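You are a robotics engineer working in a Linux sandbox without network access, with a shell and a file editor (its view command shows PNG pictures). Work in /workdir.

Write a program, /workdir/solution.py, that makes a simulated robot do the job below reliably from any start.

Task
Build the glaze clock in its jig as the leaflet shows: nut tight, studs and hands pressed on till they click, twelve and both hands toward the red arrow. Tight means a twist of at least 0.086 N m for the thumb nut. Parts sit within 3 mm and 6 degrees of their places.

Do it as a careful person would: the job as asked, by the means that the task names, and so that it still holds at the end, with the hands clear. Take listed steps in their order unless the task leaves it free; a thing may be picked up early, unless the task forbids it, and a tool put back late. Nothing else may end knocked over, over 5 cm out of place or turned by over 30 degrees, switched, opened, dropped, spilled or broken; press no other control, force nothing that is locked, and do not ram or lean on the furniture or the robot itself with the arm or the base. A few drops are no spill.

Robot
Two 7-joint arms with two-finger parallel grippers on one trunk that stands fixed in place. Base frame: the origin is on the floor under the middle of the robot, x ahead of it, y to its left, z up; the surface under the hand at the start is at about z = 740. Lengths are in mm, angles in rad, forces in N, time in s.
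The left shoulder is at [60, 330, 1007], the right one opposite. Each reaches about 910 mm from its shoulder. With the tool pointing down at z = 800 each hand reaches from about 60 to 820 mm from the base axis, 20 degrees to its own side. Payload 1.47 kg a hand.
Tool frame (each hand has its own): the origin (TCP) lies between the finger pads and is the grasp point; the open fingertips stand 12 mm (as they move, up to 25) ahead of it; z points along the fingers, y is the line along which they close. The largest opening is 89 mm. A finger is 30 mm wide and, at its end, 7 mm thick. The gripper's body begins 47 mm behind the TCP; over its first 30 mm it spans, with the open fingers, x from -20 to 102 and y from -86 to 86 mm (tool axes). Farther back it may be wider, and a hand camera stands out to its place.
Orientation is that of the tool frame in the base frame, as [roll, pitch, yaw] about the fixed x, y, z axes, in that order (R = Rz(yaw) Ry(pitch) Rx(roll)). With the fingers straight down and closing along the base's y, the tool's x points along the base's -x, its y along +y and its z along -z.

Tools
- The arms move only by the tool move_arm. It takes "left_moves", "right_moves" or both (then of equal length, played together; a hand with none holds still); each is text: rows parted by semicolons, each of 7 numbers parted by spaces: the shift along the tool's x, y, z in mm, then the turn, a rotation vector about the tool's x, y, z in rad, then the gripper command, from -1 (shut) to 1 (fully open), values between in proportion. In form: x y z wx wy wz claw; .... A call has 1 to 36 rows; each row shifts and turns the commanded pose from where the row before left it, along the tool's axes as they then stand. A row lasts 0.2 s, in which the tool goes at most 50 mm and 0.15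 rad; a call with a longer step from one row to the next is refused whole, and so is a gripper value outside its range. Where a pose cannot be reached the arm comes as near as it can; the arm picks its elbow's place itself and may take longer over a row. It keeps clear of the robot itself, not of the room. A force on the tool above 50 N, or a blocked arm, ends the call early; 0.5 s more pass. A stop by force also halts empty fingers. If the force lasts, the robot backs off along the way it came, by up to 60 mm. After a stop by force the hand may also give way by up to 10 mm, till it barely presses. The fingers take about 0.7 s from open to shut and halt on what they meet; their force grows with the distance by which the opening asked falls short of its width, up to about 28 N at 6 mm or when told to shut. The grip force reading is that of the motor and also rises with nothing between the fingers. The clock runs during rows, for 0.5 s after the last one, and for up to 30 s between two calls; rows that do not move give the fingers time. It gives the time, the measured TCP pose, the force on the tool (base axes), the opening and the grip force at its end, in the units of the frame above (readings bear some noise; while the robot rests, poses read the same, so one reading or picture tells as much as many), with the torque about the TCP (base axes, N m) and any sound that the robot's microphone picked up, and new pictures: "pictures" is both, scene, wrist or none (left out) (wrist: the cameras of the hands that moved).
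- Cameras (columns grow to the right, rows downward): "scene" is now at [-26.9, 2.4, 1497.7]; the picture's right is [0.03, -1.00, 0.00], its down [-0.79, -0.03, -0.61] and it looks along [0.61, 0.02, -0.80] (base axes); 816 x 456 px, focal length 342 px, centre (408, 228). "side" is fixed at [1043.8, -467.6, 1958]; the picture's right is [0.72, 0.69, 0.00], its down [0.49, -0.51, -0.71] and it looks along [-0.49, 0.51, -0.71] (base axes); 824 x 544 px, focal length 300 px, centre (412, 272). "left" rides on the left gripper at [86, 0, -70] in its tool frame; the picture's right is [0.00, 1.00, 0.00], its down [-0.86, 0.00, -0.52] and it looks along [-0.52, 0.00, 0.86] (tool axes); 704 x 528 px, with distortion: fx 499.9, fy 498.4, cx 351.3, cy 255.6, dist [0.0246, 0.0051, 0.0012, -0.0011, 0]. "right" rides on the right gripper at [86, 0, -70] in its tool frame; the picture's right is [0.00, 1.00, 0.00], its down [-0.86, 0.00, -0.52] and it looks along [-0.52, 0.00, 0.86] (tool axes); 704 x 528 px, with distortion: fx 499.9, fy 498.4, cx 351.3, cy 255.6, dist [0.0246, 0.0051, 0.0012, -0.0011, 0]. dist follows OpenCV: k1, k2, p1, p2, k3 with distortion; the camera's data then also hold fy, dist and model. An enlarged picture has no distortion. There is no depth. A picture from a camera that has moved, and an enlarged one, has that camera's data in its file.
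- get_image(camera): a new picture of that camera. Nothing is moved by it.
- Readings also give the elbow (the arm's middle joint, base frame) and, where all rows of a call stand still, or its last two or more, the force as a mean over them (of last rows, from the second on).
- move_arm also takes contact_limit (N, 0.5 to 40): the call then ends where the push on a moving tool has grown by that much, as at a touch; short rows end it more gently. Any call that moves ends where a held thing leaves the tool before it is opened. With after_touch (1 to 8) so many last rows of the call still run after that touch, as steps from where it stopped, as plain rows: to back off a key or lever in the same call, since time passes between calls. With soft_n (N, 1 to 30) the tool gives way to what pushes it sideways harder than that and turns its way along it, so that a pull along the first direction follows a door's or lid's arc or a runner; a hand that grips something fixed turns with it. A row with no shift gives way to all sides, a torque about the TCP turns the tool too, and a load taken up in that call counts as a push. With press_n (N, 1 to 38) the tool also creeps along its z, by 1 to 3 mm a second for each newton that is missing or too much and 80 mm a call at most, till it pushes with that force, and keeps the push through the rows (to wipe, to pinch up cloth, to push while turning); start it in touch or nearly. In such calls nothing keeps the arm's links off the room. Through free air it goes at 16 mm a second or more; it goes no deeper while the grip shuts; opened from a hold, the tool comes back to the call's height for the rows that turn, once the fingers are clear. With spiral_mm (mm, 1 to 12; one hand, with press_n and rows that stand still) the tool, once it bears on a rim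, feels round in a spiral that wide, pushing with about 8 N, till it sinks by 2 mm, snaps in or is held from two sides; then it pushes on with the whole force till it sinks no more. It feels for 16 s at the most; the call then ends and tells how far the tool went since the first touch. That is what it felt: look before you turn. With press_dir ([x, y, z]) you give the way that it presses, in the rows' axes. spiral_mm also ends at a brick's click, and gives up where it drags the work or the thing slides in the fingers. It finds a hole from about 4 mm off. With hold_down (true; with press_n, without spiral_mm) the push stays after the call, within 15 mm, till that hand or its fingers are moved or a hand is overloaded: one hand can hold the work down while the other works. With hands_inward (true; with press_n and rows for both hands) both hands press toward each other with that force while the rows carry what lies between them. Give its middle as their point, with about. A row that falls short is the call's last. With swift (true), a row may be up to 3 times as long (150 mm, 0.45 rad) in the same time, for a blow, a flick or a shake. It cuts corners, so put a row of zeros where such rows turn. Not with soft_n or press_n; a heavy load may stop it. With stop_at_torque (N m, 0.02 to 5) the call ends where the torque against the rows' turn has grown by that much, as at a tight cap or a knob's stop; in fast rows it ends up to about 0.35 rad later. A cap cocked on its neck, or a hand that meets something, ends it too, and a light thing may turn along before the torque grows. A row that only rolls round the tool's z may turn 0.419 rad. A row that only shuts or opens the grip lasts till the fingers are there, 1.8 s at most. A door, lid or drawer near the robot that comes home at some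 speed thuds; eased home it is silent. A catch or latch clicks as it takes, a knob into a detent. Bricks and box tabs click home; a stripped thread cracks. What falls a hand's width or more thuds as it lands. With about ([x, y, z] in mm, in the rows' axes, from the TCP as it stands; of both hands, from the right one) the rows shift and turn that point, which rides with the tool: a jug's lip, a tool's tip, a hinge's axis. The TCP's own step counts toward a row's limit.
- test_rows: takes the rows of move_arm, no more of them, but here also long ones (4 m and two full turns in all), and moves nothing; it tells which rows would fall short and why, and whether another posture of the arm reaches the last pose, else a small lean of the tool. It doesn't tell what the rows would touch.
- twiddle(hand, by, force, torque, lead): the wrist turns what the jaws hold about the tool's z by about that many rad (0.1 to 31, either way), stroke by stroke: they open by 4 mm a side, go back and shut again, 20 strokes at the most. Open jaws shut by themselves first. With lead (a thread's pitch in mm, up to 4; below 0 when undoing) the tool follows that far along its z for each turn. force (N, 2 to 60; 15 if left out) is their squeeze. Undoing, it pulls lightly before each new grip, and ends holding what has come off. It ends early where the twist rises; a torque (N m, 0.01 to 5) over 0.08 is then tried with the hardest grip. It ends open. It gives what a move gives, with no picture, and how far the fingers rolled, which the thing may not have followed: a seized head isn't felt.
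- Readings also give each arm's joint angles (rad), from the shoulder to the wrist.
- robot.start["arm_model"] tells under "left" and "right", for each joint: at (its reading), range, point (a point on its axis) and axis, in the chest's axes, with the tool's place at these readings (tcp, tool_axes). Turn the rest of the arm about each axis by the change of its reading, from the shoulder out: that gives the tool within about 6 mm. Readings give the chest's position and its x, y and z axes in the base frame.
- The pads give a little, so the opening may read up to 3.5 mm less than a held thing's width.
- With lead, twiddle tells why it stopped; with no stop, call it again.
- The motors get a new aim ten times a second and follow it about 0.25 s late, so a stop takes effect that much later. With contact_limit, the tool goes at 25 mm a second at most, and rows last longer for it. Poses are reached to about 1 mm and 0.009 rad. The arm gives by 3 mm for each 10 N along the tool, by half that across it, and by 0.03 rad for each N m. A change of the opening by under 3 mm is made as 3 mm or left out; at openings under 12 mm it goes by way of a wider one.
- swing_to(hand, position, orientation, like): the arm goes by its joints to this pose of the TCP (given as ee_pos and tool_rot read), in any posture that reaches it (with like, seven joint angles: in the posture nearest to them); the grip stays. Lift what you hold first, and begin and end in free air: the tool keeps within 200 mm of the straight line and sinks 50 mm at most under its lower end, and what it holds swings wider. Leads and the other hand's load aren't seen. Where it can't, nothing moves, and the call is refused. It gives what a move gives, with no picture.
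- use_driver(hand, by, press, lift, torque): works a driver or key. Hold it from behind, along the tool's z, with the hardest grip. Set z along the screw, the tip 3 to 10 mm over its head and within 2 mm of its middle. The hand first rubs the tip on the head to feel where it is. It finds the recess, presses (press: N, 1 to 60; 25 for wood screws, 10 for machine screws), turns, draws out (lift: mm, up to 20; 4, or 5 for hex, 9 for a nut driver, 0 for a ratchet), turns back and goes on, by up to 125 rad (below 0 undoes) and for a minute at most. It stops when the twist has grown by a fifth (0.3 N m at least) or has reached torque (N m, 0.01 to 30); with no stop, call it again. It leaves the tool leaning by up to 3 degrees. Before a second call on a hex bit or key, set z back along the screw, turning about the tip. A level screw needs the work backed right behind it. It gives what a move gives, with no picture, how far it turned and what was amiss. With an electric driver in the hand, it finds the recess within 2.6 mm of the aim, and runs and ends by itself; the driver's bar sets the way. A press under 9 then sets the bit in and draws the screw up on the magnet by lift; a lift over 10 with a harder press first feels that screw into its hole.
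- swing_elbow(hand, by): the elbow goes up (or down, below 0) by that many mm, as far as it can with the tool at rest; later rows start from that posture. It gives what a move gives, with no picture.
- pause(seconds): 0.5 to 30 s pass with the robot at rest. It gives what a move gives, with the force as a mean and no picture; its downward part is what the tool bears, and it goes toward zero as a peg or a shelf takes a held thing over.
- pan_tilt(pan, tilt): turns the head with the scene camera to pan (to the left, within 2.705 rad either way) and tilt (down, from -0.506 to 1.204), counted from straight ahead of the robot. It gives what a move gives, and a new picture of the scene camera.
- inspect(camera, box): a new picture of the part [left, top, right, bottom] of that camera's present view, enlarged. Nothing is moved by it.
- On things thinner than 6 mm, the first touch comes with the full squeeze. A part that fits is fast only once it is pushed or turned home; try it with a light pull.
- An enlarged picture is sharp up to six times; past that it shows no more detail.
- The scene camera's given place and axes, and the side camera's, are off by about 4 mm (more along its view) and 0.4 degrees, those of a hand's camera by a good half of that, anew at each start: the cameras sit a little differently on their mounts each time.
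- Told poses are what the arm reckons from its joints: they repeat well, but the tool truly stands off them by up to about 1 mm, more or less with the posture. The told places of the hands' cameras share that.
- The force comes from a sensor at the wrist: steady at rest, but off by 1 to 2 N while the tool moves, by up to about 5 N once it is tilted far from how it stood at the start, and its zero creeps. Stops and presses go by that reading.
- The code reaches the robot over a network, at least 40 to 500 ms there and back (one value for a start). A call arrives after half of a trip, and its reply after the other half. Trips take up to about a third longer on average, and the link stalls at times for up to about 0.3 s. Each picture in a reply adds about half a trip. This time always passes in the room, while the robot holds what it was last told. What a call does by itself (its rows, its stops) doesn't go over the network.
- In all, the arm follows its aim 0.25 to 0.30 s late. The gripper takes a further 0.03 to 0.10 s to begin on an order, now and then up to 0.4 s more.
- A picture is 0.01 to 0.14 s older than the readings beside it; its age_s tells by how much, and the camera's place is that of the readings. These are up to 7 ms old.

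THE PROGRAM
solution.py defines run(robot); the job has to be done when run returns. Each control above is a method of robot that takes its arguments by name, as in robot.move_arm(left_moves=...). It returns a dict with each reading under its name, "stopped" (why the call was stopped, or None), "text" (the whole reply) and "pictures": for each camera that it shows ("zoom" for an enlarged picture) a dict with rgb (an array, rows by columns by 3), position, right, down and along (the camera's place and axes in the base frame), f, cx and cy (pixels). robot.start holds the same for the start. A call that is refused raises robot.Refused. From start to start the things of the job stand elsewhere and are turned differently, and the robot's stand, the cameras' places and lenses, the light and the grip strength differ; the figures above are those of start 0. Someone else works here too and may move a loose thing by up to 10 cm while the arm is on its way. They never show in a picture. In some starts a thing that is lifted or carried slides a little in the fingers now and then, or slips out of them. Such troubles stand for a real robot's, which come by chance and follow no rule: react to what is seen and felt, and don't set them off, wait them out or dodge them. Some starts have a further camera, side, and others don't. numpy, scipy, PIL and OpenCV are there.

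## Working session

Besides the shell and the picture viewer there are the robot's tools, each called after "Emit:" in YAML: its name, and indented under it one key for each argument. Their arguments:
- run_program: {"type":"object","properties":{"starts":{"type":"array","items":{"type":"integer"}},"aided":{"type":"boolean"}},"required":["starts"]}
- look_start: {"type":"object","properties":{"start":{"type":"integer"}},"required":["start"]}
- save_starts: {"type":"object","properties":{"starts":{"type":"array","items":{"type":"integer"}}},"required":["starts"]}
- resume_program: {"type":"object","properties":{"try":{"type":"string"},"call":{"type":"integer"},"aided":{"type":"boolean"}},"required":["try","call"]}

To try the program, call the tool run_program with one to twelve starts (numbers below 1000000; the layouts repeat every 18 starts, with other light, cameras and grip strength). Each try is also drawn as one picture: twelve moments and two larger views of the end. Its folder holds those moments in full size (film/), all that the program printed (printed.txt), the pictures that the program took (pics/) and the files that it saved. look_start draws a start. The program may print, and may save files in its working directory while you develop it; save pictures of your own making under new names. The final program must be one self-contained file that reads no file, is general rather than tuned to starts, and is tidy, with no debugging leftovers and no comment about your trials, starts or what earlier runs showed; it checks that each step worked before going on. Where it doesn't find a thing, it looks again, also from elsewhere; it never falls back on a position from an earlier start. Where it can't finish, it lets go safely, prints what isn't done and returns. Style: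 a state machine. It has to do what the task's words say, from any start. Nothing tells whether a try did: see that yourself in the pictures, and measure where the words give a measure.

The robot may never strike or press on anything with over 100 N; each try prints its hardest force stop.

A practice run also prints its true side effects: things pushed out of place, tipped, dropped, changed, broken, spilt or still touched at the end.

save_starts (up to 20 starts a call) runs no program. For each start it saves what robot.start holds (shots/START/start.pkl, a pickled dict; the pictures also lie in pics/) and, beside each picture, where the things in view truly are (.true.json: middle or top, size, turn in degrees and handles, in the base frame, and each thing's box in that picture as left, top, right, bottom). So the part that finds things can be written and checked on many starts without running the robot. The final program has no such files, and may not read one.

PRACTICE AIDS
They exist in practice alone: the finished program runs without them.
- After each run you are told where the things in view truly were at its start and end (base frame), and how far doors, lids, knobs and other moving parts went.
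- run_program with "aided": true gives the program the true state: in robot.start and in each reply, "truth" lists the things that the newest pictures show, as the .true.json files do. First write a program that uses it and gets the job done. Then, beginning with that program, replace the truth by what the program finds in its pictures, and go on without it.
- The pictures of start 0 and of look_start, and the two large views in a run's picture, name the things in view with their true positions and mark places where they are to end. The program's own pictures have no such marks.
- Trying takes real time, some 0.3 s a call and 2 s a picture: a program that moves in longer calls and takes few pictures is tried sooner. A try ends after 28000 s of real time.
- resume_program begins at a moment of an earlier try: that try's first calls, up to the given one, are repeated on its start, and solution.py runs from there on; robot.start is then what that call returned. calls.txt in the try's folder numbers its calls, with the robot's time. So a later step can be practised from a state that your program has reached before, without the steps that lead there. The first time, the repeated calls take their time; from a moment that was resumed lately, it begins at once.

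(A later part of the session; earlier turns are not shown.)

```bash
cd /workdir && cut -c1-420 runs/007_start18/log.txt
```

```text
== prepare
   4.0 l swin  p[300.1, 420.3, 1140.1] w88.8 F[0.0, 0.2, 0.4] q3=-0.003 
   7.6 r swin  p[299.8, -420.1, 1140.2] w88.8 F[0.2, 0.0, -0.1] q3=-0.007 
== survey
   11.0 r move8  p[513.9, -286.0, 894.5] w88.8 F[0.0, 0.3, -0.2] q3=0.234 
n001_board share 0.82/66 at [ 544.3 -281.6  750. ]
   13.2 r move7  p[594.2, -14.2, 945.9] w88.8 F[0.1, -0.1, -0.5] q3=0.424 
n002_board share 0.85/127 at [6.138e+02 4.000e-01 7.520e+02]
stud red [679. 102. 748.] 0.91
stud orange [ 737. -365.  748.] 0.89
stud yellow [ 737. -326.  748.] 0.90
stud green [775. 412. 748.] 0.55
stud teal [467. 102. 748.] 0.88
stud blue [ 575. -417.  748.] 0.76
stud purple [ 650. -426.  748.] 0.94
stud pink [ 550. -134.  748.] 0.94
stud white [491. -30. 748.] 0.81
stud tan [ 407. -318.  748.] 0.93
stud brown [ 772. -128.  748.] 0.88
stud black [ 521. -105.  748.] 0.86
face 0.73 case 0.79
== movement
   17.4 r move11  p[299.9, -420.4, 959.6] w88.8 F[0.2, 0.0, 0.1] q3=0.002 
   20.2 l move10  p[510.6, 125.6, 874.0] w88.8 F[0.7, -0.6, 0.0] q3=0.452 
n003_movement at [547.5 112.9 740. ]
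   21.9 l move4  p[548.4, 113.6, 822.6] w24.8 F[-0.3, -0.4, 0.1] q3=0.403 
   22.9 l move2  p[547.3, 112.9, 791.6] w24.8 F[-0.1, -0.3, 0.1] q3=0.379 
   24.1 l move3 {'contact_limit': 5.0} p[547.3, 112.7, 783.4] w24.8 F[-0.1, -0.2, 0.1] q3=0.374 
miss 0.48905040341570544
   25.1 l move1  p[547.3, 112.8, 783.4] w7.6 F[0.0, 0.0, 0.3] q3=0.374 
   27.8 l move10  p[612.5, -0.0, 816.6] w7.6 F[-0.3, 0.1, -0.6] q3=0.267 
n004_held_movement share 0.84/77 at [6.130e+02 5.000e-01 7.728e+02]
held change [-0.01  0.24 -0.39] [-0.001  0.006  0.056]
   28.8 l move1  p[612.7, -0.3, 807.8] w7.6 F[-0.1, 0.2, -0.1] q3=0.276 
   30.4 l move5 {'contact_limit': 5.0} p[613.8, 0.2, 795.8] w7.6 F[-0.5, 0.6, 2.7] q3=0.269 
seat miss [0.42 0.28 0.02]
   31.5 l move1  p[612.9, -0.2, 794.1] w24.4 F[0.0, -0.2, -0.1] q3=0.269 
   32.5 l move1  p[613.2, -0.2, 839.5] w24.4 F[0.1, -0.1, 0.1] q3=0.279 
   33.8 l move1  p[614.0, 0.1, 877.4] w88.8 F[0.2, 0.0, 0.1] q3=0.271 
   36.8 l move11  p[613.0, 0.4, 877.3] w88.8 F[0.1, -0.2, 0.1] q3=0.564 
n005_seated_movement share 0.77/213 at [615.2   0.9 753. ]
n006_seated_movement share 0.77/213 at [615.2   0.9 753. ]
seated [1.45 0.43 1.03] -0.000
== face
   40.4 l move14  p[556.7, 340.3, 909.7] w88.8 F[0.5, -0.9, -0.7] q3=0.269 
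n007_face at [585.9 341.  746.4]
   44.3 l move15  p[667.0, 354.9, 794.2] w23.6 F[0.3, 0.0, 0.0] q3=0.014 
   46.5 l move8 {'contact_limit': 5.0} p[666.3, 354.9, 772.1] w23.6 F[-0.2, -0.1, 0.0] q3=0.012 
miss 0.730009823825136
   47.5 l move1  p[666.4, 354.8, 772.0] w4.8 F[0.3, -0.3, 0.0] q3=0.012 
   48.6 l paus {'seconds': 0.5} p[666.4, 354.8, 772.0] w4.8 F[0.2, -0.4, 0.0] q3=0.012 
   49.9 l move3  p[666.4, 355.0, 787.2] w5.2 F[0.2, -0.1, -3.6] q3=0.01 
   50.9 l paus {'seconds': 0.5} p[666.6, 355.1, 787.2] w5.2 F[0.2, -0.1, -3.6] q3=0.01 
n008_held_face share 0.84/91 at [584.9 341.1 757.5]
held change [ 0.98  1.1  -3.53] [-0.03   0.01  -0.017]
   57.3 l move27  p[556.0, -59.5, 841.4] w5.2 F[0.3, -0.1, -3.7] q3=0.525 
n009_held_face share 0.91/91 at [613.9   1.3 814.7]
held change [ 0.25 -0.02  0.36] [-0.006  0.001 -0.003]
   58.3 l move1  p[556.6, -59.6, 839.3] w5.2 F[-0.1, -0.4, -3.6] q3=0.522 
   62.0 l move14 {'contact_limit': 3} p[557.6, -60.9, 800.2] w5.2 F[0.2, -0.3, -2.6] q3=0.525 stopped in row 14 (left hand): the force on the tool changed by as much as was asked; the commanded pose now lies on the row's line, as far along as the tool got
seat miss [ 0.65 -0.96 -1.08]
   63.5 l move1  p[557.6, -60.9, 800.4] w22.0 F[-0.1, 0.0, 0.0] q3=0.525 
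   64.5 l move1  p[557.4, -61.0, 841.1] w22.0 F[0.1, -0.3, 0.0] q3=0.545 
   66.1 l move5  p[583.4, 19.5, 869.7] w88.8 F[0.4, -0.5, 0.2] q3=0.536 
n010_seated_face share 0.87/234 at [6.153e+02 1.000e-01 7.743e+02]
face at [6.1535e+02 7.0000e-02 7.7430e+02] [0.003 0.009 0.005] shaft [615.23   0.87 753.03]
== washer
   69.2 l move11  p[300.1, 420.6, 960.4] w88.8 F[-0.1, 0.2, 0.2] q3=0.154 
   71.4 r move8  p[529.7, -210.9, 810.0] w50.0 F[0.0, 0.1, -0.1] q3=0.304 
n011_washer share 0.88/59 at [ 530.1 -212.8  758. ]
right moved by [ 0.17 -1.55  0.  ]
   72.4 r move1  p[529.4, -213.3, 792.4] w34.0 F[-0.1, 0.1, 0.2] q3=0.291 
   73.8 r move4 {'contact_limit': 5.0} p[530.3, -212.8, 780.2] w34.0 F[0.0, -0.1, -0.1] q3=0.283 
miss 0.5697810742682423
   75.1 r move1  p[530.4, -212.8, 780.2] w23.6 F[0.0, -0.1, -0.1] q3=0.281 
   76.1 r move2  p[530.2, -213.3, 794.6] w23.6 F[-0.1, -0.1, -0.2] q3=0.291 
   78.5 r move8  p[615.2, 0.6, 839.3] w23.6 F[-0.2, 0.1, 0.0] q3=0.354 
n012_held_washer share 1.00/44 at [6.151e+02 1.000e-01 8.168e+02]
held change [-0.14 -0.45 -0.27] [-0.     0.008 -0.   ]
n013_face_from_hover share 0.87/196 at [ 6.147e+02 -5.000e-01  7.739e+02]
face shift [-0.69 -0.59 -0.35]
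   79.5 r move1  p[614.7, -0.6, 829.2] w23.6 F[0.0, 0.0, 0.0] q3=0.351 
   82.6 r move12 {'contact_limit': 3} p[614.6, 0.3, 799.2] w23.6 F[-0.2, 0.2, 0.2] q3=0.335 stopped in row 12 (right hand): the force on the tool changed by as much as was asked; the commanded pose now lies on the row's line, as far along as the tool got
seat miss [0.13 0.31 2.78]
   83.6 r move1  p[614.6, 0.3, 799.1] w33.6 F[0.1, 0.0, 0.0] q3=0.335 
   84.5 r move1  p[614.0, -0.4, 838.3] w33.6 F[0.0, -0.2, -0.6] q3=0.347 
n014_after_washer at [ 6.147e+02 -5.000e-01  7.739e+02]
== nut
   87.0 r move8  p[525.8, -257.8, 813.8] w49.6 F[0.1, -0.1, -0.2] q3=0.241 
n015_nut share 0.94/67 at [ 526.4 -258.6  758. ]
right moved by [ 0.16 -1.5   0.  ]
   88.5 r move1  p[526.4, -258.2, 796.1] w28.8 F[-0.1, 0.0, 0.1] q3=0.232 
   90.1 r move5 {'contact_limit': 5.0} p[526.0, -258.3, 783.7] w28.8 F[0.1, -0.1, 0.0] q3=0.225 
miss 0.5440343701874039
   91.2 r move1  p[526.1, -258.3, 783.8] w20.0 F[0.2, 0.0, 0.2] q3=0.225 
   92.2 r move2  p[525.9, -258.4, 797.4] w20.0 F[0.0, -0.1, -0.4] q3=0.232 
   94.2 r move7  p[615.5, 0.7, 842.8] w20.0 F[0.3, 0.1, -0.1] q3=0.321 
n016_held_nut share 0.88/58 at [615.6   1.2 817.5]
held change [0.12 0.74 0.49] [-0.    0.02  0.  ]
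n017_face_from_hover share 0.87/200 at [ 6.145e+02 -1.000e-01  7.742e+02]
face shift [-0.89 -0.18 -0.07]
   95.3 r move1  p[613.6, -1.1, 831.8] w20.0 F[-0.1, -0.1, -0.2] q3=0.321 
   98.3 r move11 {'contact_limit': 3} p[613.8, -0.1, 807.7] w20.0 F[0.2, 0.1, 0.1] q3=0.311 stopped in row 10 (right hand): the force on the tool changed by as much as was asked; the commanded pose now lies on the row's line, as far along as the tool got
seat miss [0.29 0.71 6.17]
   99.5 r move3 {'press_n': 4} p[613.9, 0.0, 807.6] w20.0 F[-1.9, -1.5, 4.8] q3=0.311 
seat miss [0.43 0.74 6.07]
   160.6 r twid {'by': 25, 'force': 15, 'torque': 0.13, 'lead': 1.0} p[613.4, 0.5, 804.7] w30.4 F[0.0, 0.0, 0.0] q3=-0.377 fingers rolled: 18.675 | strokes: 7
seat miss [-0.34  0.41  3.16]
n018_after_twiddle at [ 6.145e+02 -1.000e-01  7.762e+02]
   230.3 r twid {'by': 25, 'force': 15, 'torque': 0.13, 'lead': 1.0} p[614.5, 0.3, 801.0] w29.2 F[0.0, -0.2, -0.1] q3=-0.405 fingers rolled: 18.85 | strokes: 7
seat miss [ 0.23 -0.4  -0.54]
n019_after_twiddle at [ 6.145e+02 -1.000e-01  7.762e+02]
   252.2 r twid {'by': 25, 'force': 15, 'torque': 0.13, 'lead': 1.0} p[614.2, 0.5, 801.2] w29.6 F[0.1, -0.2, -0.2] q3=0.257 fingers rolled: 0.471 | strokes: 2 | stopped: the twist at the wrist rose to the torque asked for
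seat miss [ 0.67  0.9  -0.34]
n020_after_twiddle at [ 6.145e+02 -1.000e-01  7.762e+02]
   254.0 r move1  p[614.6, 1.4, 840.7] w29.6 F[0.0, 0.0, 0.1] q3=0.267 
   257.8 r move12  p[299.7, -420.0, 959.9] w29.6 F[-0.2, 0.0, -0.1] q3=-0.112 
   261.0 l move11  p[582.9, 18.8, 866.8] w88.8 F[0.8, -0.3, 0.0] q3=0.543 
   261.8 l move1  p[583.0, 19.0, 867.1] w88.8 F[0.7, -0.2, 0.0] q3=0.543 
   262.7 l move1  p[583.9, 18.2, 868.8] w88.8 F[0.7, -0.3, -0.4] q3=0.539 
n021_seated_face share 0.87/236 at [615.1   1.3 773.9]
face at [615.11   1.28 773.94] [ 0.001  0.005 -0.016] shaft [615.23   0.87 753.03]
== hour_hand
   265.7 l move11  p[299.4, 419.9, 960.4] w88.8 F[-0.2, 0.2, 0.0] q3=0.173 
   267.8 r move7  p[521.8, -302.5, 814.5] w49.6 F[-0.4, 0.1, 0.0] q3=0.063 
n022_hour_hand share 0.89/65 at [ 522.9 -304.5  758. ]
right moved by [ 0.46 -1.55  0.  ]
   269.3 r move1  p[523.4, -304.4, 796.3] w22.4 F[0.0, 0.1, 0.1] q3=0.059 
   270.8 r move4 {'contact_limit': 5.0} p[523.4, -304.3, 784.3] w22.4 F[0.0, -0.1, 0.2] q3=0.058 
miss 0.509172348971166
   271.8 r move1  p[523.5, -304.3, 784.5] w13.2 F[0.0, 0.0, 0.4] q3=0.058 
   272.9 r move2  p[523.2, -304.4, 798.5] w13.2 F[-0.1, 0.0, -0.1] q3=0.059 
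   275.2 r move8  p[616.2, 2.1, 843.7] w13.2 F[-0.1, 0.1, 0.0] q3=0.162 
n023_held_hour_hand share 0.96/52 at [615.5   2.1 817.1]
held change [-0.2   0.22 -0.08] [ 0.     0.011 -0.01 ]
n024_face_from_hover share 0.88/199 at [614.6   0.8 773.9]
face shift [-0.55 -0.51 -0.02]
   276.2 r move1  p[615.2, 0.6, 833.5] w13.2 F[-0.2, -0.2, 0.3] q3=0.161 
   278.6 r move8 {'contact_limit': 3} p[615.4, 1.0, 813.8] w13.2 F[-0.3, 0.0, 0.8] q3=0.155 stopped in row 8 (right hand): the force on the tool changed by as much as was asked; the commanded pose now lies on the row's line, as far along as the tool got
seat miss [0.32 0.16 2.29]
   280.1 r move4 {'press_n': 8} p[615.5, 1.1, 813.5] w13.2 F[-4.0, -2.6, 8.0] q3=0.155 
seat miss [0.48 0.26 1.99]
   281.5 r move4 {'press_n': 15} p[615.7, 1.2, 813.4] w13.2 F[-7.7, -5.0, 15.2] q3=0.155 
seat miss [0.68 0.36 1.89]
   282.9 r move4 {'press_n': 25} p[617.4, 1.1, 809.0] w13.2 F[-7.2, -6.0, 20.1] q3=0.152 heard: snap
seat miss [ 2.51  0.37 -2.51]
   284.4 r move1  p[618.2, 0.8, 808.6] w24.0 F[0.0, -0.1, -0.1] q3=0.152 
   285.4 r move1  p[615.6, 0.5, 834.6] w24.0 F[-0.2, -0.2, 0.1] q3=0.155 
   286.2 r move1  p[615.5, 0.5, 834.2] w24.0 F[-0.2, 0.0, -0.1] q3=0.155 
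   287.1 r move1  p[617.7, 1.4, 849.4] w24.0 F[0.0, -0.1, 0.1] q3=0.161 
n025_after_hand at [614.6   0.8 784.9]
== minute_hand
   289.4 r move8  p[518.2, -348.7, 814.7] w50.0 F[0.3, 0.0, -0.4] q3=0.016 
n026_minute_hand share 0.95/85 at [ 518.9 -350.1  758. ]
right moved by [ 0.13 -1.27  0.  ]
   291.0 r move1  p[519.4, -349.7, 796.2] w23.2 F[0.1, -0.1, 0.1] q3=0.014 
   292.4 r move4 {'contact_limit': 5.0} p[519.6, -349.8, 784.8] w23.2 F[0.1, -0.1, 0.0] q3=0.014 
miss 0.8064118648359192
   293.4 r move1  p[519.5, -349.8, 784.6] w13.6 F[0.0, -0.1, -0.1] q3=0.014 
   294.5 r move2  p[519.7, -349.8, 798.5] w13.6 F[-0.1, 0.0, -0.1] q3=0.014 
   296.8 r move8  p[616.0, 1.2, 843.5] w13.6 F[-0.1, -0.6, -0.2] q3=0.15 
n027_held_minute_hand share 0.47/73 at [615.6   1.2 817. ]
held change [0.05 0.29 0.05] [ 0.    -0.003  0.015]
n028_face_from_hover share 0.87/200 at [615.4   1.3 774.3]
face shift [ 0.3  -0.01  0.36]
   297.9 r move1  p[616.2, 1.2, 832.5] w13.6 F[0.0, -0.2, -0.1] q3=0.147 
   299.4 r move5 {'contact_limit': 3} p[616.2, 1.6, 826.9] w13.6 F[-0.1, -0.1, 0.1] q3=0.145 stopped in row 5 (right hand): the force on the tool changed by as much as was asked; the commanded pose now lies on the row's line, as far along as the tool got
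seat miss [0.22 0.3  6.05]
   300.9 r move4 {'press_n': 8} p[616.3, 1.8, 827.1] w13.6 F[-4.7, -3.0, 8.9] q3=0.145 
seat miss [0.37 0.53 6.25]
   302.3 r move4 {'press_n': 15} p[616.2, 0.9, 820.5] w13.6 F[-1.7, -2.4, 4.7] q3=0.143 heard: snap
seat miss [ 0.32 -0.43 -0.35]
   303.8 r move4 {'press_n': 25} p[617.9, 1.1, 816.4] w13.2 F[-6.7, -6.7, 19.3] q3=0.14 
seat miss [ 2.15 -0.2  -4.45]
   305.6 r move1  p[617.9, 1.0, 816.3] w24.4 F[-0.2, -0.2, 0.1] q3=0.14 
   306.5 r move1  p[615.4, 1.5, 841.9] w24.4 F[-0.1, -0.1, -0.2] q3=0.145 
   307.3 r move1  p[615.9, 1.5, 842.7] w24.4 F[0.0, -0.1, 0.0] q3=0.145 
   308.2 r move1  p[617.5, 1.2, 855.7] w24.4 F[0.2, -0.2, -0.2] q3=0.143 
n029_after_hand at [615.4   1.3 794.3]
   311.5 r move12  p[299.3, -419.0, 960.1] w24.4 F[0.1, 0.0, -0.1] q3=-0.232 
   314.5 l move11  p[582.2, 18.3, 868.2] w88.8 F[0.6, -0.2, -0.2] q3=0.572 
   315.4 l move1  p[582.2, 18.7, 868.1] w88.8 F[0.7, -0.3, 0.1] q3=0.569 
   316.2 l move1  p[583.1, 19.7, 869.1] w88.8 F[0.8, -0.4, 0.1] q3=0.565 
n030_seated_face share 0.88/235 at [616.3   1.4 774.4]
face at [616.26   1.43 774.38] [ 0.003  0.007 -0.016] shaft [615.23   0.87 753.03]
```

View /workdir/runs/007_start18/film.png

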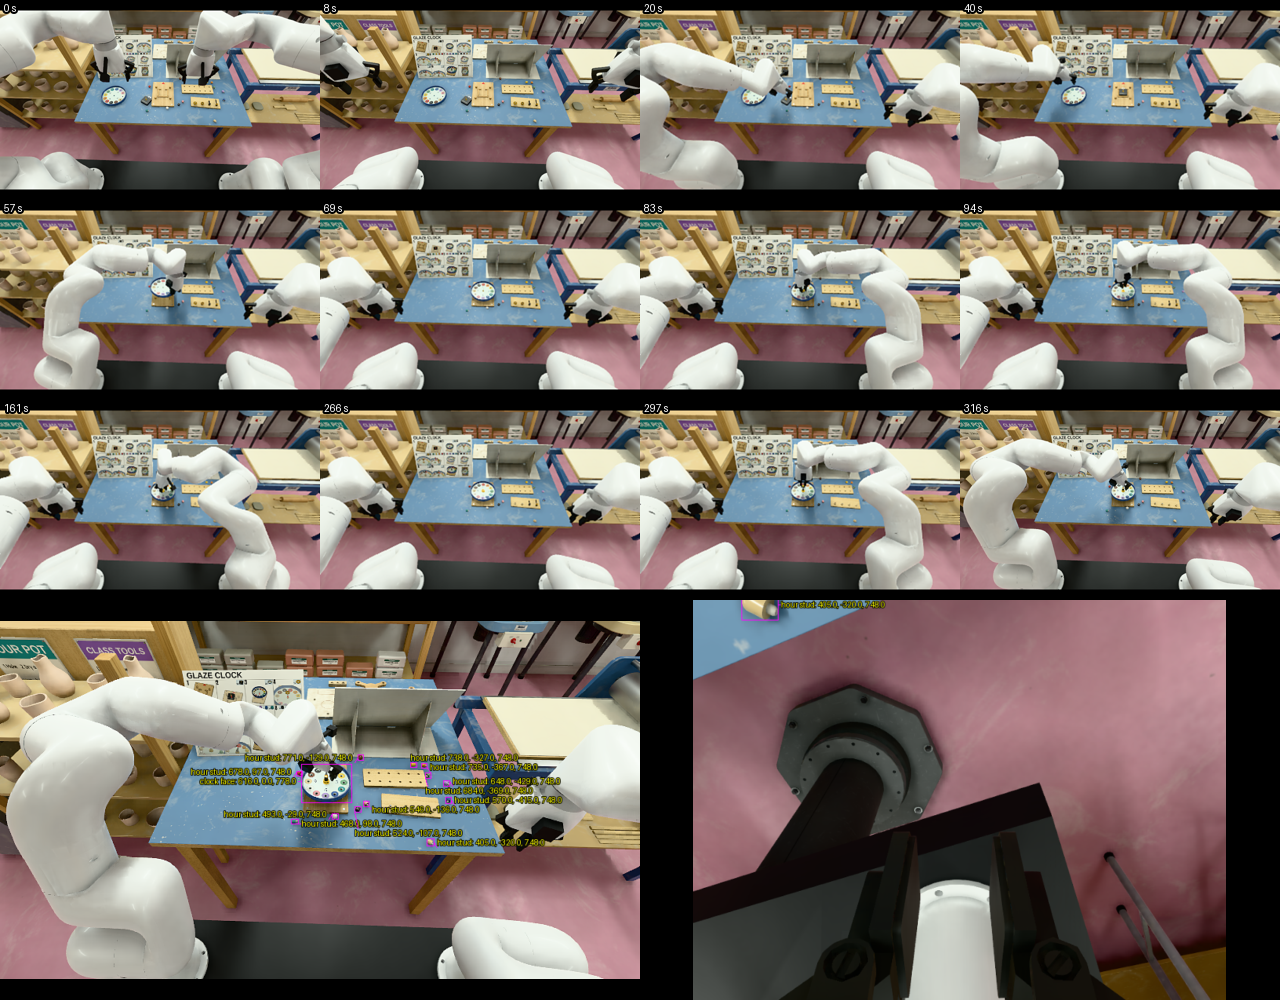

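```bash
cd /workdir
grep -v "l move\|r move" runs/007_start19/log.txt | cut -c1-260; grep "press_n\|contact" runs/007_start19/log.txt | cut -c1-150; cat dev/mont.py; cat runs/007_start18/printed.txt | tail -5
```

```text
== prepare
   4.0 l swin  p[299.7, 420.3, 1140.3] w88.7 F[-0.1, -0.3, -0.3] q3=-0.017 
   7.6 r swin  p[299.7, -419.7, 1140.0] w88.7 F[0.1, -0.1, -0.2] q3=-0.01 
== survey
n001_board share 0.85/66 at [ 591.4 -141.9  750. ]
n002_board share 0.82/121 at [665.1  99.8 752. ]
stud red [591. -31. 748.] 0.82
stud orange [ 813. -118.  748.] 0.77
stud yellow [ 721. -358.  748.] 0.88
stud green [ 640. -258.  748.] 0.93
stud teal [675.   0. 748.] 0.80
stud blue [517. -97. 748.] 0.67
stud purple [ 693. -303.  748.] 0.95
stud pink [798.  99. 748.] 0.93
stud white [517.  62. 748.] 0.85
stud tan [ 760. -294.  748.] 0.93
stud brown [625. 191. 748.] 0.84
stud black [813.  98. 748.] 0.82
face 0.75 case 0.81
== movement
n003_movement at [499.3 304.9 740. ]
miss 0.637045202405582
n004_held_movement share 0.74/76 at [664.1  99.6 773.7]
held change [-0.68  0.24 -0.74] [-0.001 -0.005  0.001]
seat miss [ 0.16  0.   -0.43]
n005_seated_movement share 0.83/213 at [665.9  99.2 751.9]
n006_seated_movement share 0.83/213 at [665.9  99.2 751.9]
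seated [ 0.75 -0.53 -0.08] 0.002
== face
n007_face at [699.  441.5 746.3]
miss 0.5238037667635638
   55.5 l paus {'seconds': 0.5} p[702.0, 359.1, 772.2] w6.1 F[-0.2, -1.5, 0.0] q3=0.284 
   57.9 l paus {'seconds': 0.5} p[701.8, 360.1, 787.0] w6.4 F[-0.2, -0.1, -3.7] q3=0.293 
n008_held_face share 0.91/87 at [697.6 443.1 757.9]
held change [-0.88  1.09 -2.54] [-0.03   0.016  0.003]
n009_held_face share 0.89/87 at [666.7  98.7 811.7]
held change [-0.01 -0.18 -0.78] [-0.004  0.002 -0.001]
seat miss [ 2.400e-01 -1.000e-02  1.473e+01]
seat miss [-2.42  1.73  0.18]
seat miss [-3.21  0.18 -0.12]
n010_seated_face share 0.90/236 at [663.7  99.8 774.1]
face at [663.74  99.8  774.15] [-0.013 -0.005 -0.008] shaft [665.89  99.24 751.92]
== washer
n011_washer share 0.90/59 at [574.7 -72.7 758. ]
left moved by [ 0.27 -0.63  0.  ]
miss 0.5844843316460754
n012_held_washer share 0.94/48 at [663.4 100.3 815.7]
held change [-0.13  0.04 -0.1 ] [ 0.    -0.003 -0.   ]
n013_face_from_hover share 0.88/198 at [663.6  99.3 774.8]
face shift [-0.12 -0.52  0.64]
seat miss [0.39 0.34 9.52]
seat miss [0.87 1.59 1.62]
n014_after_washer at [663.6  99.3 774.8]
== nut
n015_nut share 0.85/67 at [ 572.6 -118.4  758. ]
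left moved by [ 0.22 -0.37  0.  ]
miss 0.7249141216460115
n016_held_nut share 0.82/57 at [663.6 100.2 817.1]
held change [0.18 0.74 0.35] [-0.     0.017 -0.   ]
n017_face_from_hover share 0.90/197 at [663.6 100.4 774.5]
face shift [-0.13  0.59  0.38]
seat miss [0.83 0.   5.52]
seat miss [0.93 0.04 5.42]
   212.1 l twid {'by': 25, 'force': 15, 'torque': 0.13, 'lead': 1.0} p[664.6, 99.4, 806.0] w29.6 F[-0.3, 0.3, -0.1] q3=0.684 fingers rolled: 18.85 | strokes: 7
seat miss [ 2.29 -1.14  3.84]
n018_after_twiddle at [663.6 100.4 776.5]
   281.6 l twid {'by': 25, 'force': 15, 'torque': 0.13, 'lead': 1.0} p[663.9, 101.1, 803.5] w29.6 F[-0.5, 0.1, 0.0] q3=0.661 fingers rolled: 18.85 | strokes: 7
seat miss [ 0.95 -0.11  1.35]
n019_after_twiddle at [663.6 100.4 776.5]
   301.5 l twid {'by': 25, 'force': 15, 'torque': 0.13, 'lead': 1.0} p[664.0, 100.7, 803.2] w29.6 F[-0.4, 0.2, 0.1] q3=0.112 fingers rolled: 0.035 | strokes: 2 | stopped: the twist at the wrist rose to the torque asked for
seat miss [0.79 0.38 1.02]
n020_after_twiddle at [663.6 100.4 776.5]
n021_seated_face share 0.87/230 at [664.3  99.9 774.6]
face at [664.32  99.95 774.61] [-0.004  0.004  0.006] shaft [665.89  99.24 751.92]
== hour_hand
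n022_hour_hand share 0.83/66 at [ 570.8 -164.6  758. ]
left moved by [ 0.3  -0.55  0.  ]
miss 0.6532283384475184
n023_held_hour_hand share 0.94/52 at [664.4  99.7 816.2]
held change [ 0.06 -0.39  0.02] [0.    0.004 0.006]
n024_face_from_hover share 0.86/198 at [664.2  99.8 774.6]
face shift [-0.15 -0.16 -0.06]
seat miss [ 0.63 -0.12  1.97]
seat miss [ 1.11 -0.12  1.77]
seat miss [ 1.26 -0.42  1.58]
seat miss [ 2.21 -0.02 -2.62]
n025_after_hand at [664.2  99.8 785.6]
== minute_hand
n026_minute_hand share 0.98/88 at [ 568.9 -210.5  758. ]
left moved by [ 0.36 -0.54  0.  ]
miss 0.5929848301249796
n027_held_minute_hand share 0.76/78 at [664.1  98.6 815.3]
held change [-0.15  0.17 -0.12] [-0.    -0.019 -0.004]
n028_face_from_hover share 0.90/185 at [664.2 100.1 774.3]
face shift [-0.12  0.15 -0.34]
seat miss [ 0.14 -0.13  1.8 ]
seat miss [ 0.8  -0.6   1.57]
seat miss [ 1.1  -0.6   1.27]
seat miss [ 2.69 -0.03 -4.64]
n029_after_hand at [664.2 100.1 794.3]
n030_seated_face share 0.90/230 at [664.5 100.  774.4]
face at [664.52  99.97 774.44] [-0.013 -0.008  0.   ] shaft [665.89  99.24 751.92]
   26.7 l move3 {'contact_limit': 5.0} p[498.9, 304.4, 783.8] w23.5 F[-0.1, 0.1, 0.1] q3=0.239 
   35.3 l move5 {'contact_limit': 5.0} p[665.5, 99.0, 796.1] w7.5 F[-1.8, 0.8, 2.7] q3=0.339 
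   53.1 l move8 {'contact_limit': 5.0} p[702.0, 359.2, 772.2] w23.5 F[-0.2, 0.0, -0.3] q3=0.284 
   67.5 l move13 {'contact_limit': 3} p[645.1, 17.6, 814.6] w6.4 F[-1.0, 0.5, -3.5] q3=0.377 stopped in row 10 (left hand): the force on the tool chan
   86.4 l move3 {'press_n': 4, 'spiral_mm': 3} p[642.3, 19.3, 799.8] w6.4 F[1.1, 1.0, 0.0] q3=0.349 the left tool went since the first touch: [-3.2, 1
   87.5 l move2 {'contact_limit': 3} p[641.7, 17.7, 799.5] w6.4 F[1.3, -0.8, -1.1] q3=0.347 stopped in row 2 (left hand): the force on the tool change
   101.6 l move5 {'contact_limit': 5.0} p[575.1, -73.1, 780.7] w33.6 F[-0.3, 0.1, 0.1] q3=0.422 
   109.5 l move11 {'contact_limit': 3} p[664.9, 99.1, 807.2] w24.1 F[-0.2, 0.8, -0.2] q3=0.372 stopped in row 9 (left hand): the force on the tool cha
   127.4 l move3 {'press_n': 4, 'spiral_mm': 2} p[665.9, 100.1, 799.3] w24.1 F[-5.1, 0.1, 5.3] q3=0.353 the left tool went since the first touch: [0.8
   139.3 l move4 {'contact_limit': 5.0} p[573.3, -118.5, 784.3] w29.6 F[-0.2, 0.1, -0.1] q3=0.396 
   149.3 l move10 {'contact_limit': 3} p[663.9, 99.8, 807.7] w19.7 F[0.4, -0.2, 0.0] q3=0.34 stopped in row 10 (left hand): the force on the tool chan
   150.6 l move3 {'press_n': 4} p[664.0, 99.8, 807.6] w19.7 F[-2.2, 1.0, 4.8] q3=0.34 
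   312.8 l move4 {'contact_limit': 5.0} p[570.5, -165.1, 784.2] w22.9 F[-0.6, 0.3, 0.1] q3=0.059 
   320.5 l move7 {'contact_limit': 3} p[664.3, 99.6, 813.6] w13.3 F[-0.2, 0.5, 0.6] q3=0.023 stopped in row 7 (left hand): the force on the tool chang
   322.0 l move4 {'press_n': 8} p[664.7, 99.6, 813.4] w13.3 F[-3.2, 2.1, 8.3] q3=0.023 
   323.6 l move4 {'press_n': 15} p[664.8, 99.3, 813.2] w13.3 F[-7.5, 3.7, 15.5] q3=0.021 
   325.1 l move4 {'press_n': 25} p[665.7, 99.7, 809.0] w13.3 F[-10.3, 5.1, 23.4] q3=0.021 heard: snap
   337.2 l move4 {'contact_limit': 5.0} p[573.2, -210.6, 785.7] w23.2 F[-0.8, 0.3, 0.1] q3=-0.007 
   345.3 l move4 {'contact_limit': 3} p[669.2, 99.7, 824.0] w13.6 F[0.0, 0.2, 0.7] q3=-0.012 stopped in row 4 (left hand): the force on the tool chang
   346.8 l move4 {'press_n': 8} p[669.7, 99.3, 823.8] w13.6 F[-2.2, 1.5, 7.7] q3=-0.014 
   348.3 l move4 {'press_n': 15} p[670.0, 99.3, 823.5] w13.6 F[-7.1, 3.6, 15.1] q3=-0.014 
   349.8 l move4 {'press_n': 25} p[671.5, 99.9, 817.6] w13.3 F[-6.4, 4.3, 20.5] q3=-0.014 heard: snap
import sys
from PIL import Image
out, cols = sys.argv[1], int(sys.argv[2]); sc=float(sys.argv[3])
ims=[Image.open(f).convert('RGB') for f in sys.argv[4:]]
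ims=[i.resize((int(i.width*sc),int(i.height*sc)),Image.LANCZOS) for i in ims]
w=max(i.width for i in ims); h=max(i.height for i in ims)
W=Image.new('RGB',(w*cols,h*((len(ims)+cols-1)//cols)))
for j,i in enumerate(ims): W.paste(i,((j%cols)*w,(j//cols)*h))
W.save(out)
```

```bash
cd /workdir && r=runs/007_start18; python dev/mont.py /tmp/m.png 3 0.8 $r/n005*.jpg $r/n009*.jpg $r/n014*.jpg $r/n020*.jpg $r/n027*.jpg $r/n030*.jpg && echo ok
```

```text
ok
```

View /tmp/m.png

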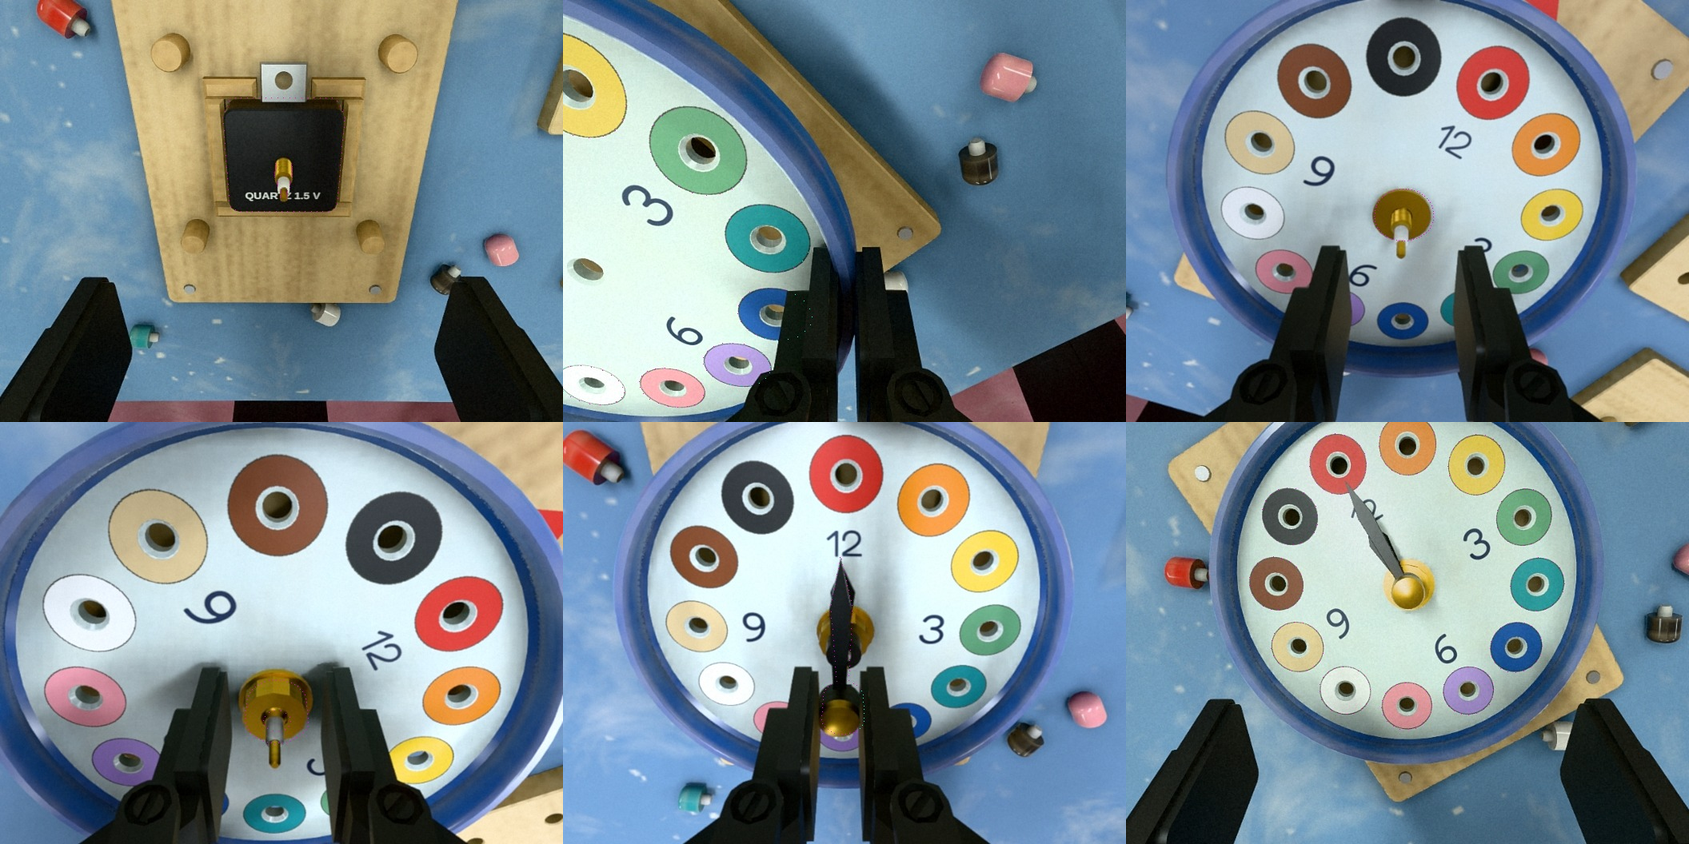

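```bash
cd /workdir && grep "spiral" runs/007_start19/log.txt
```

```text
   86.4 l move3 {'press_n': 4, 'spiral_mm': 3} p[642.3, 19.3, 799.8] w6.4 F[1.1, 1.0, 0.0] q3=0.349 the left tool went since the first touch: [-3.2, 1.9, -0.1]
   127.4 l move3 {'press_n': 4, 'spiral_mm': 2} p[665.9, 100.1, 799.3] w24.1 F[-5.1, 0.1, 5.3] q3=0.353 the left tool went since the first touch: [0.8, 1.0, 0.1]
```

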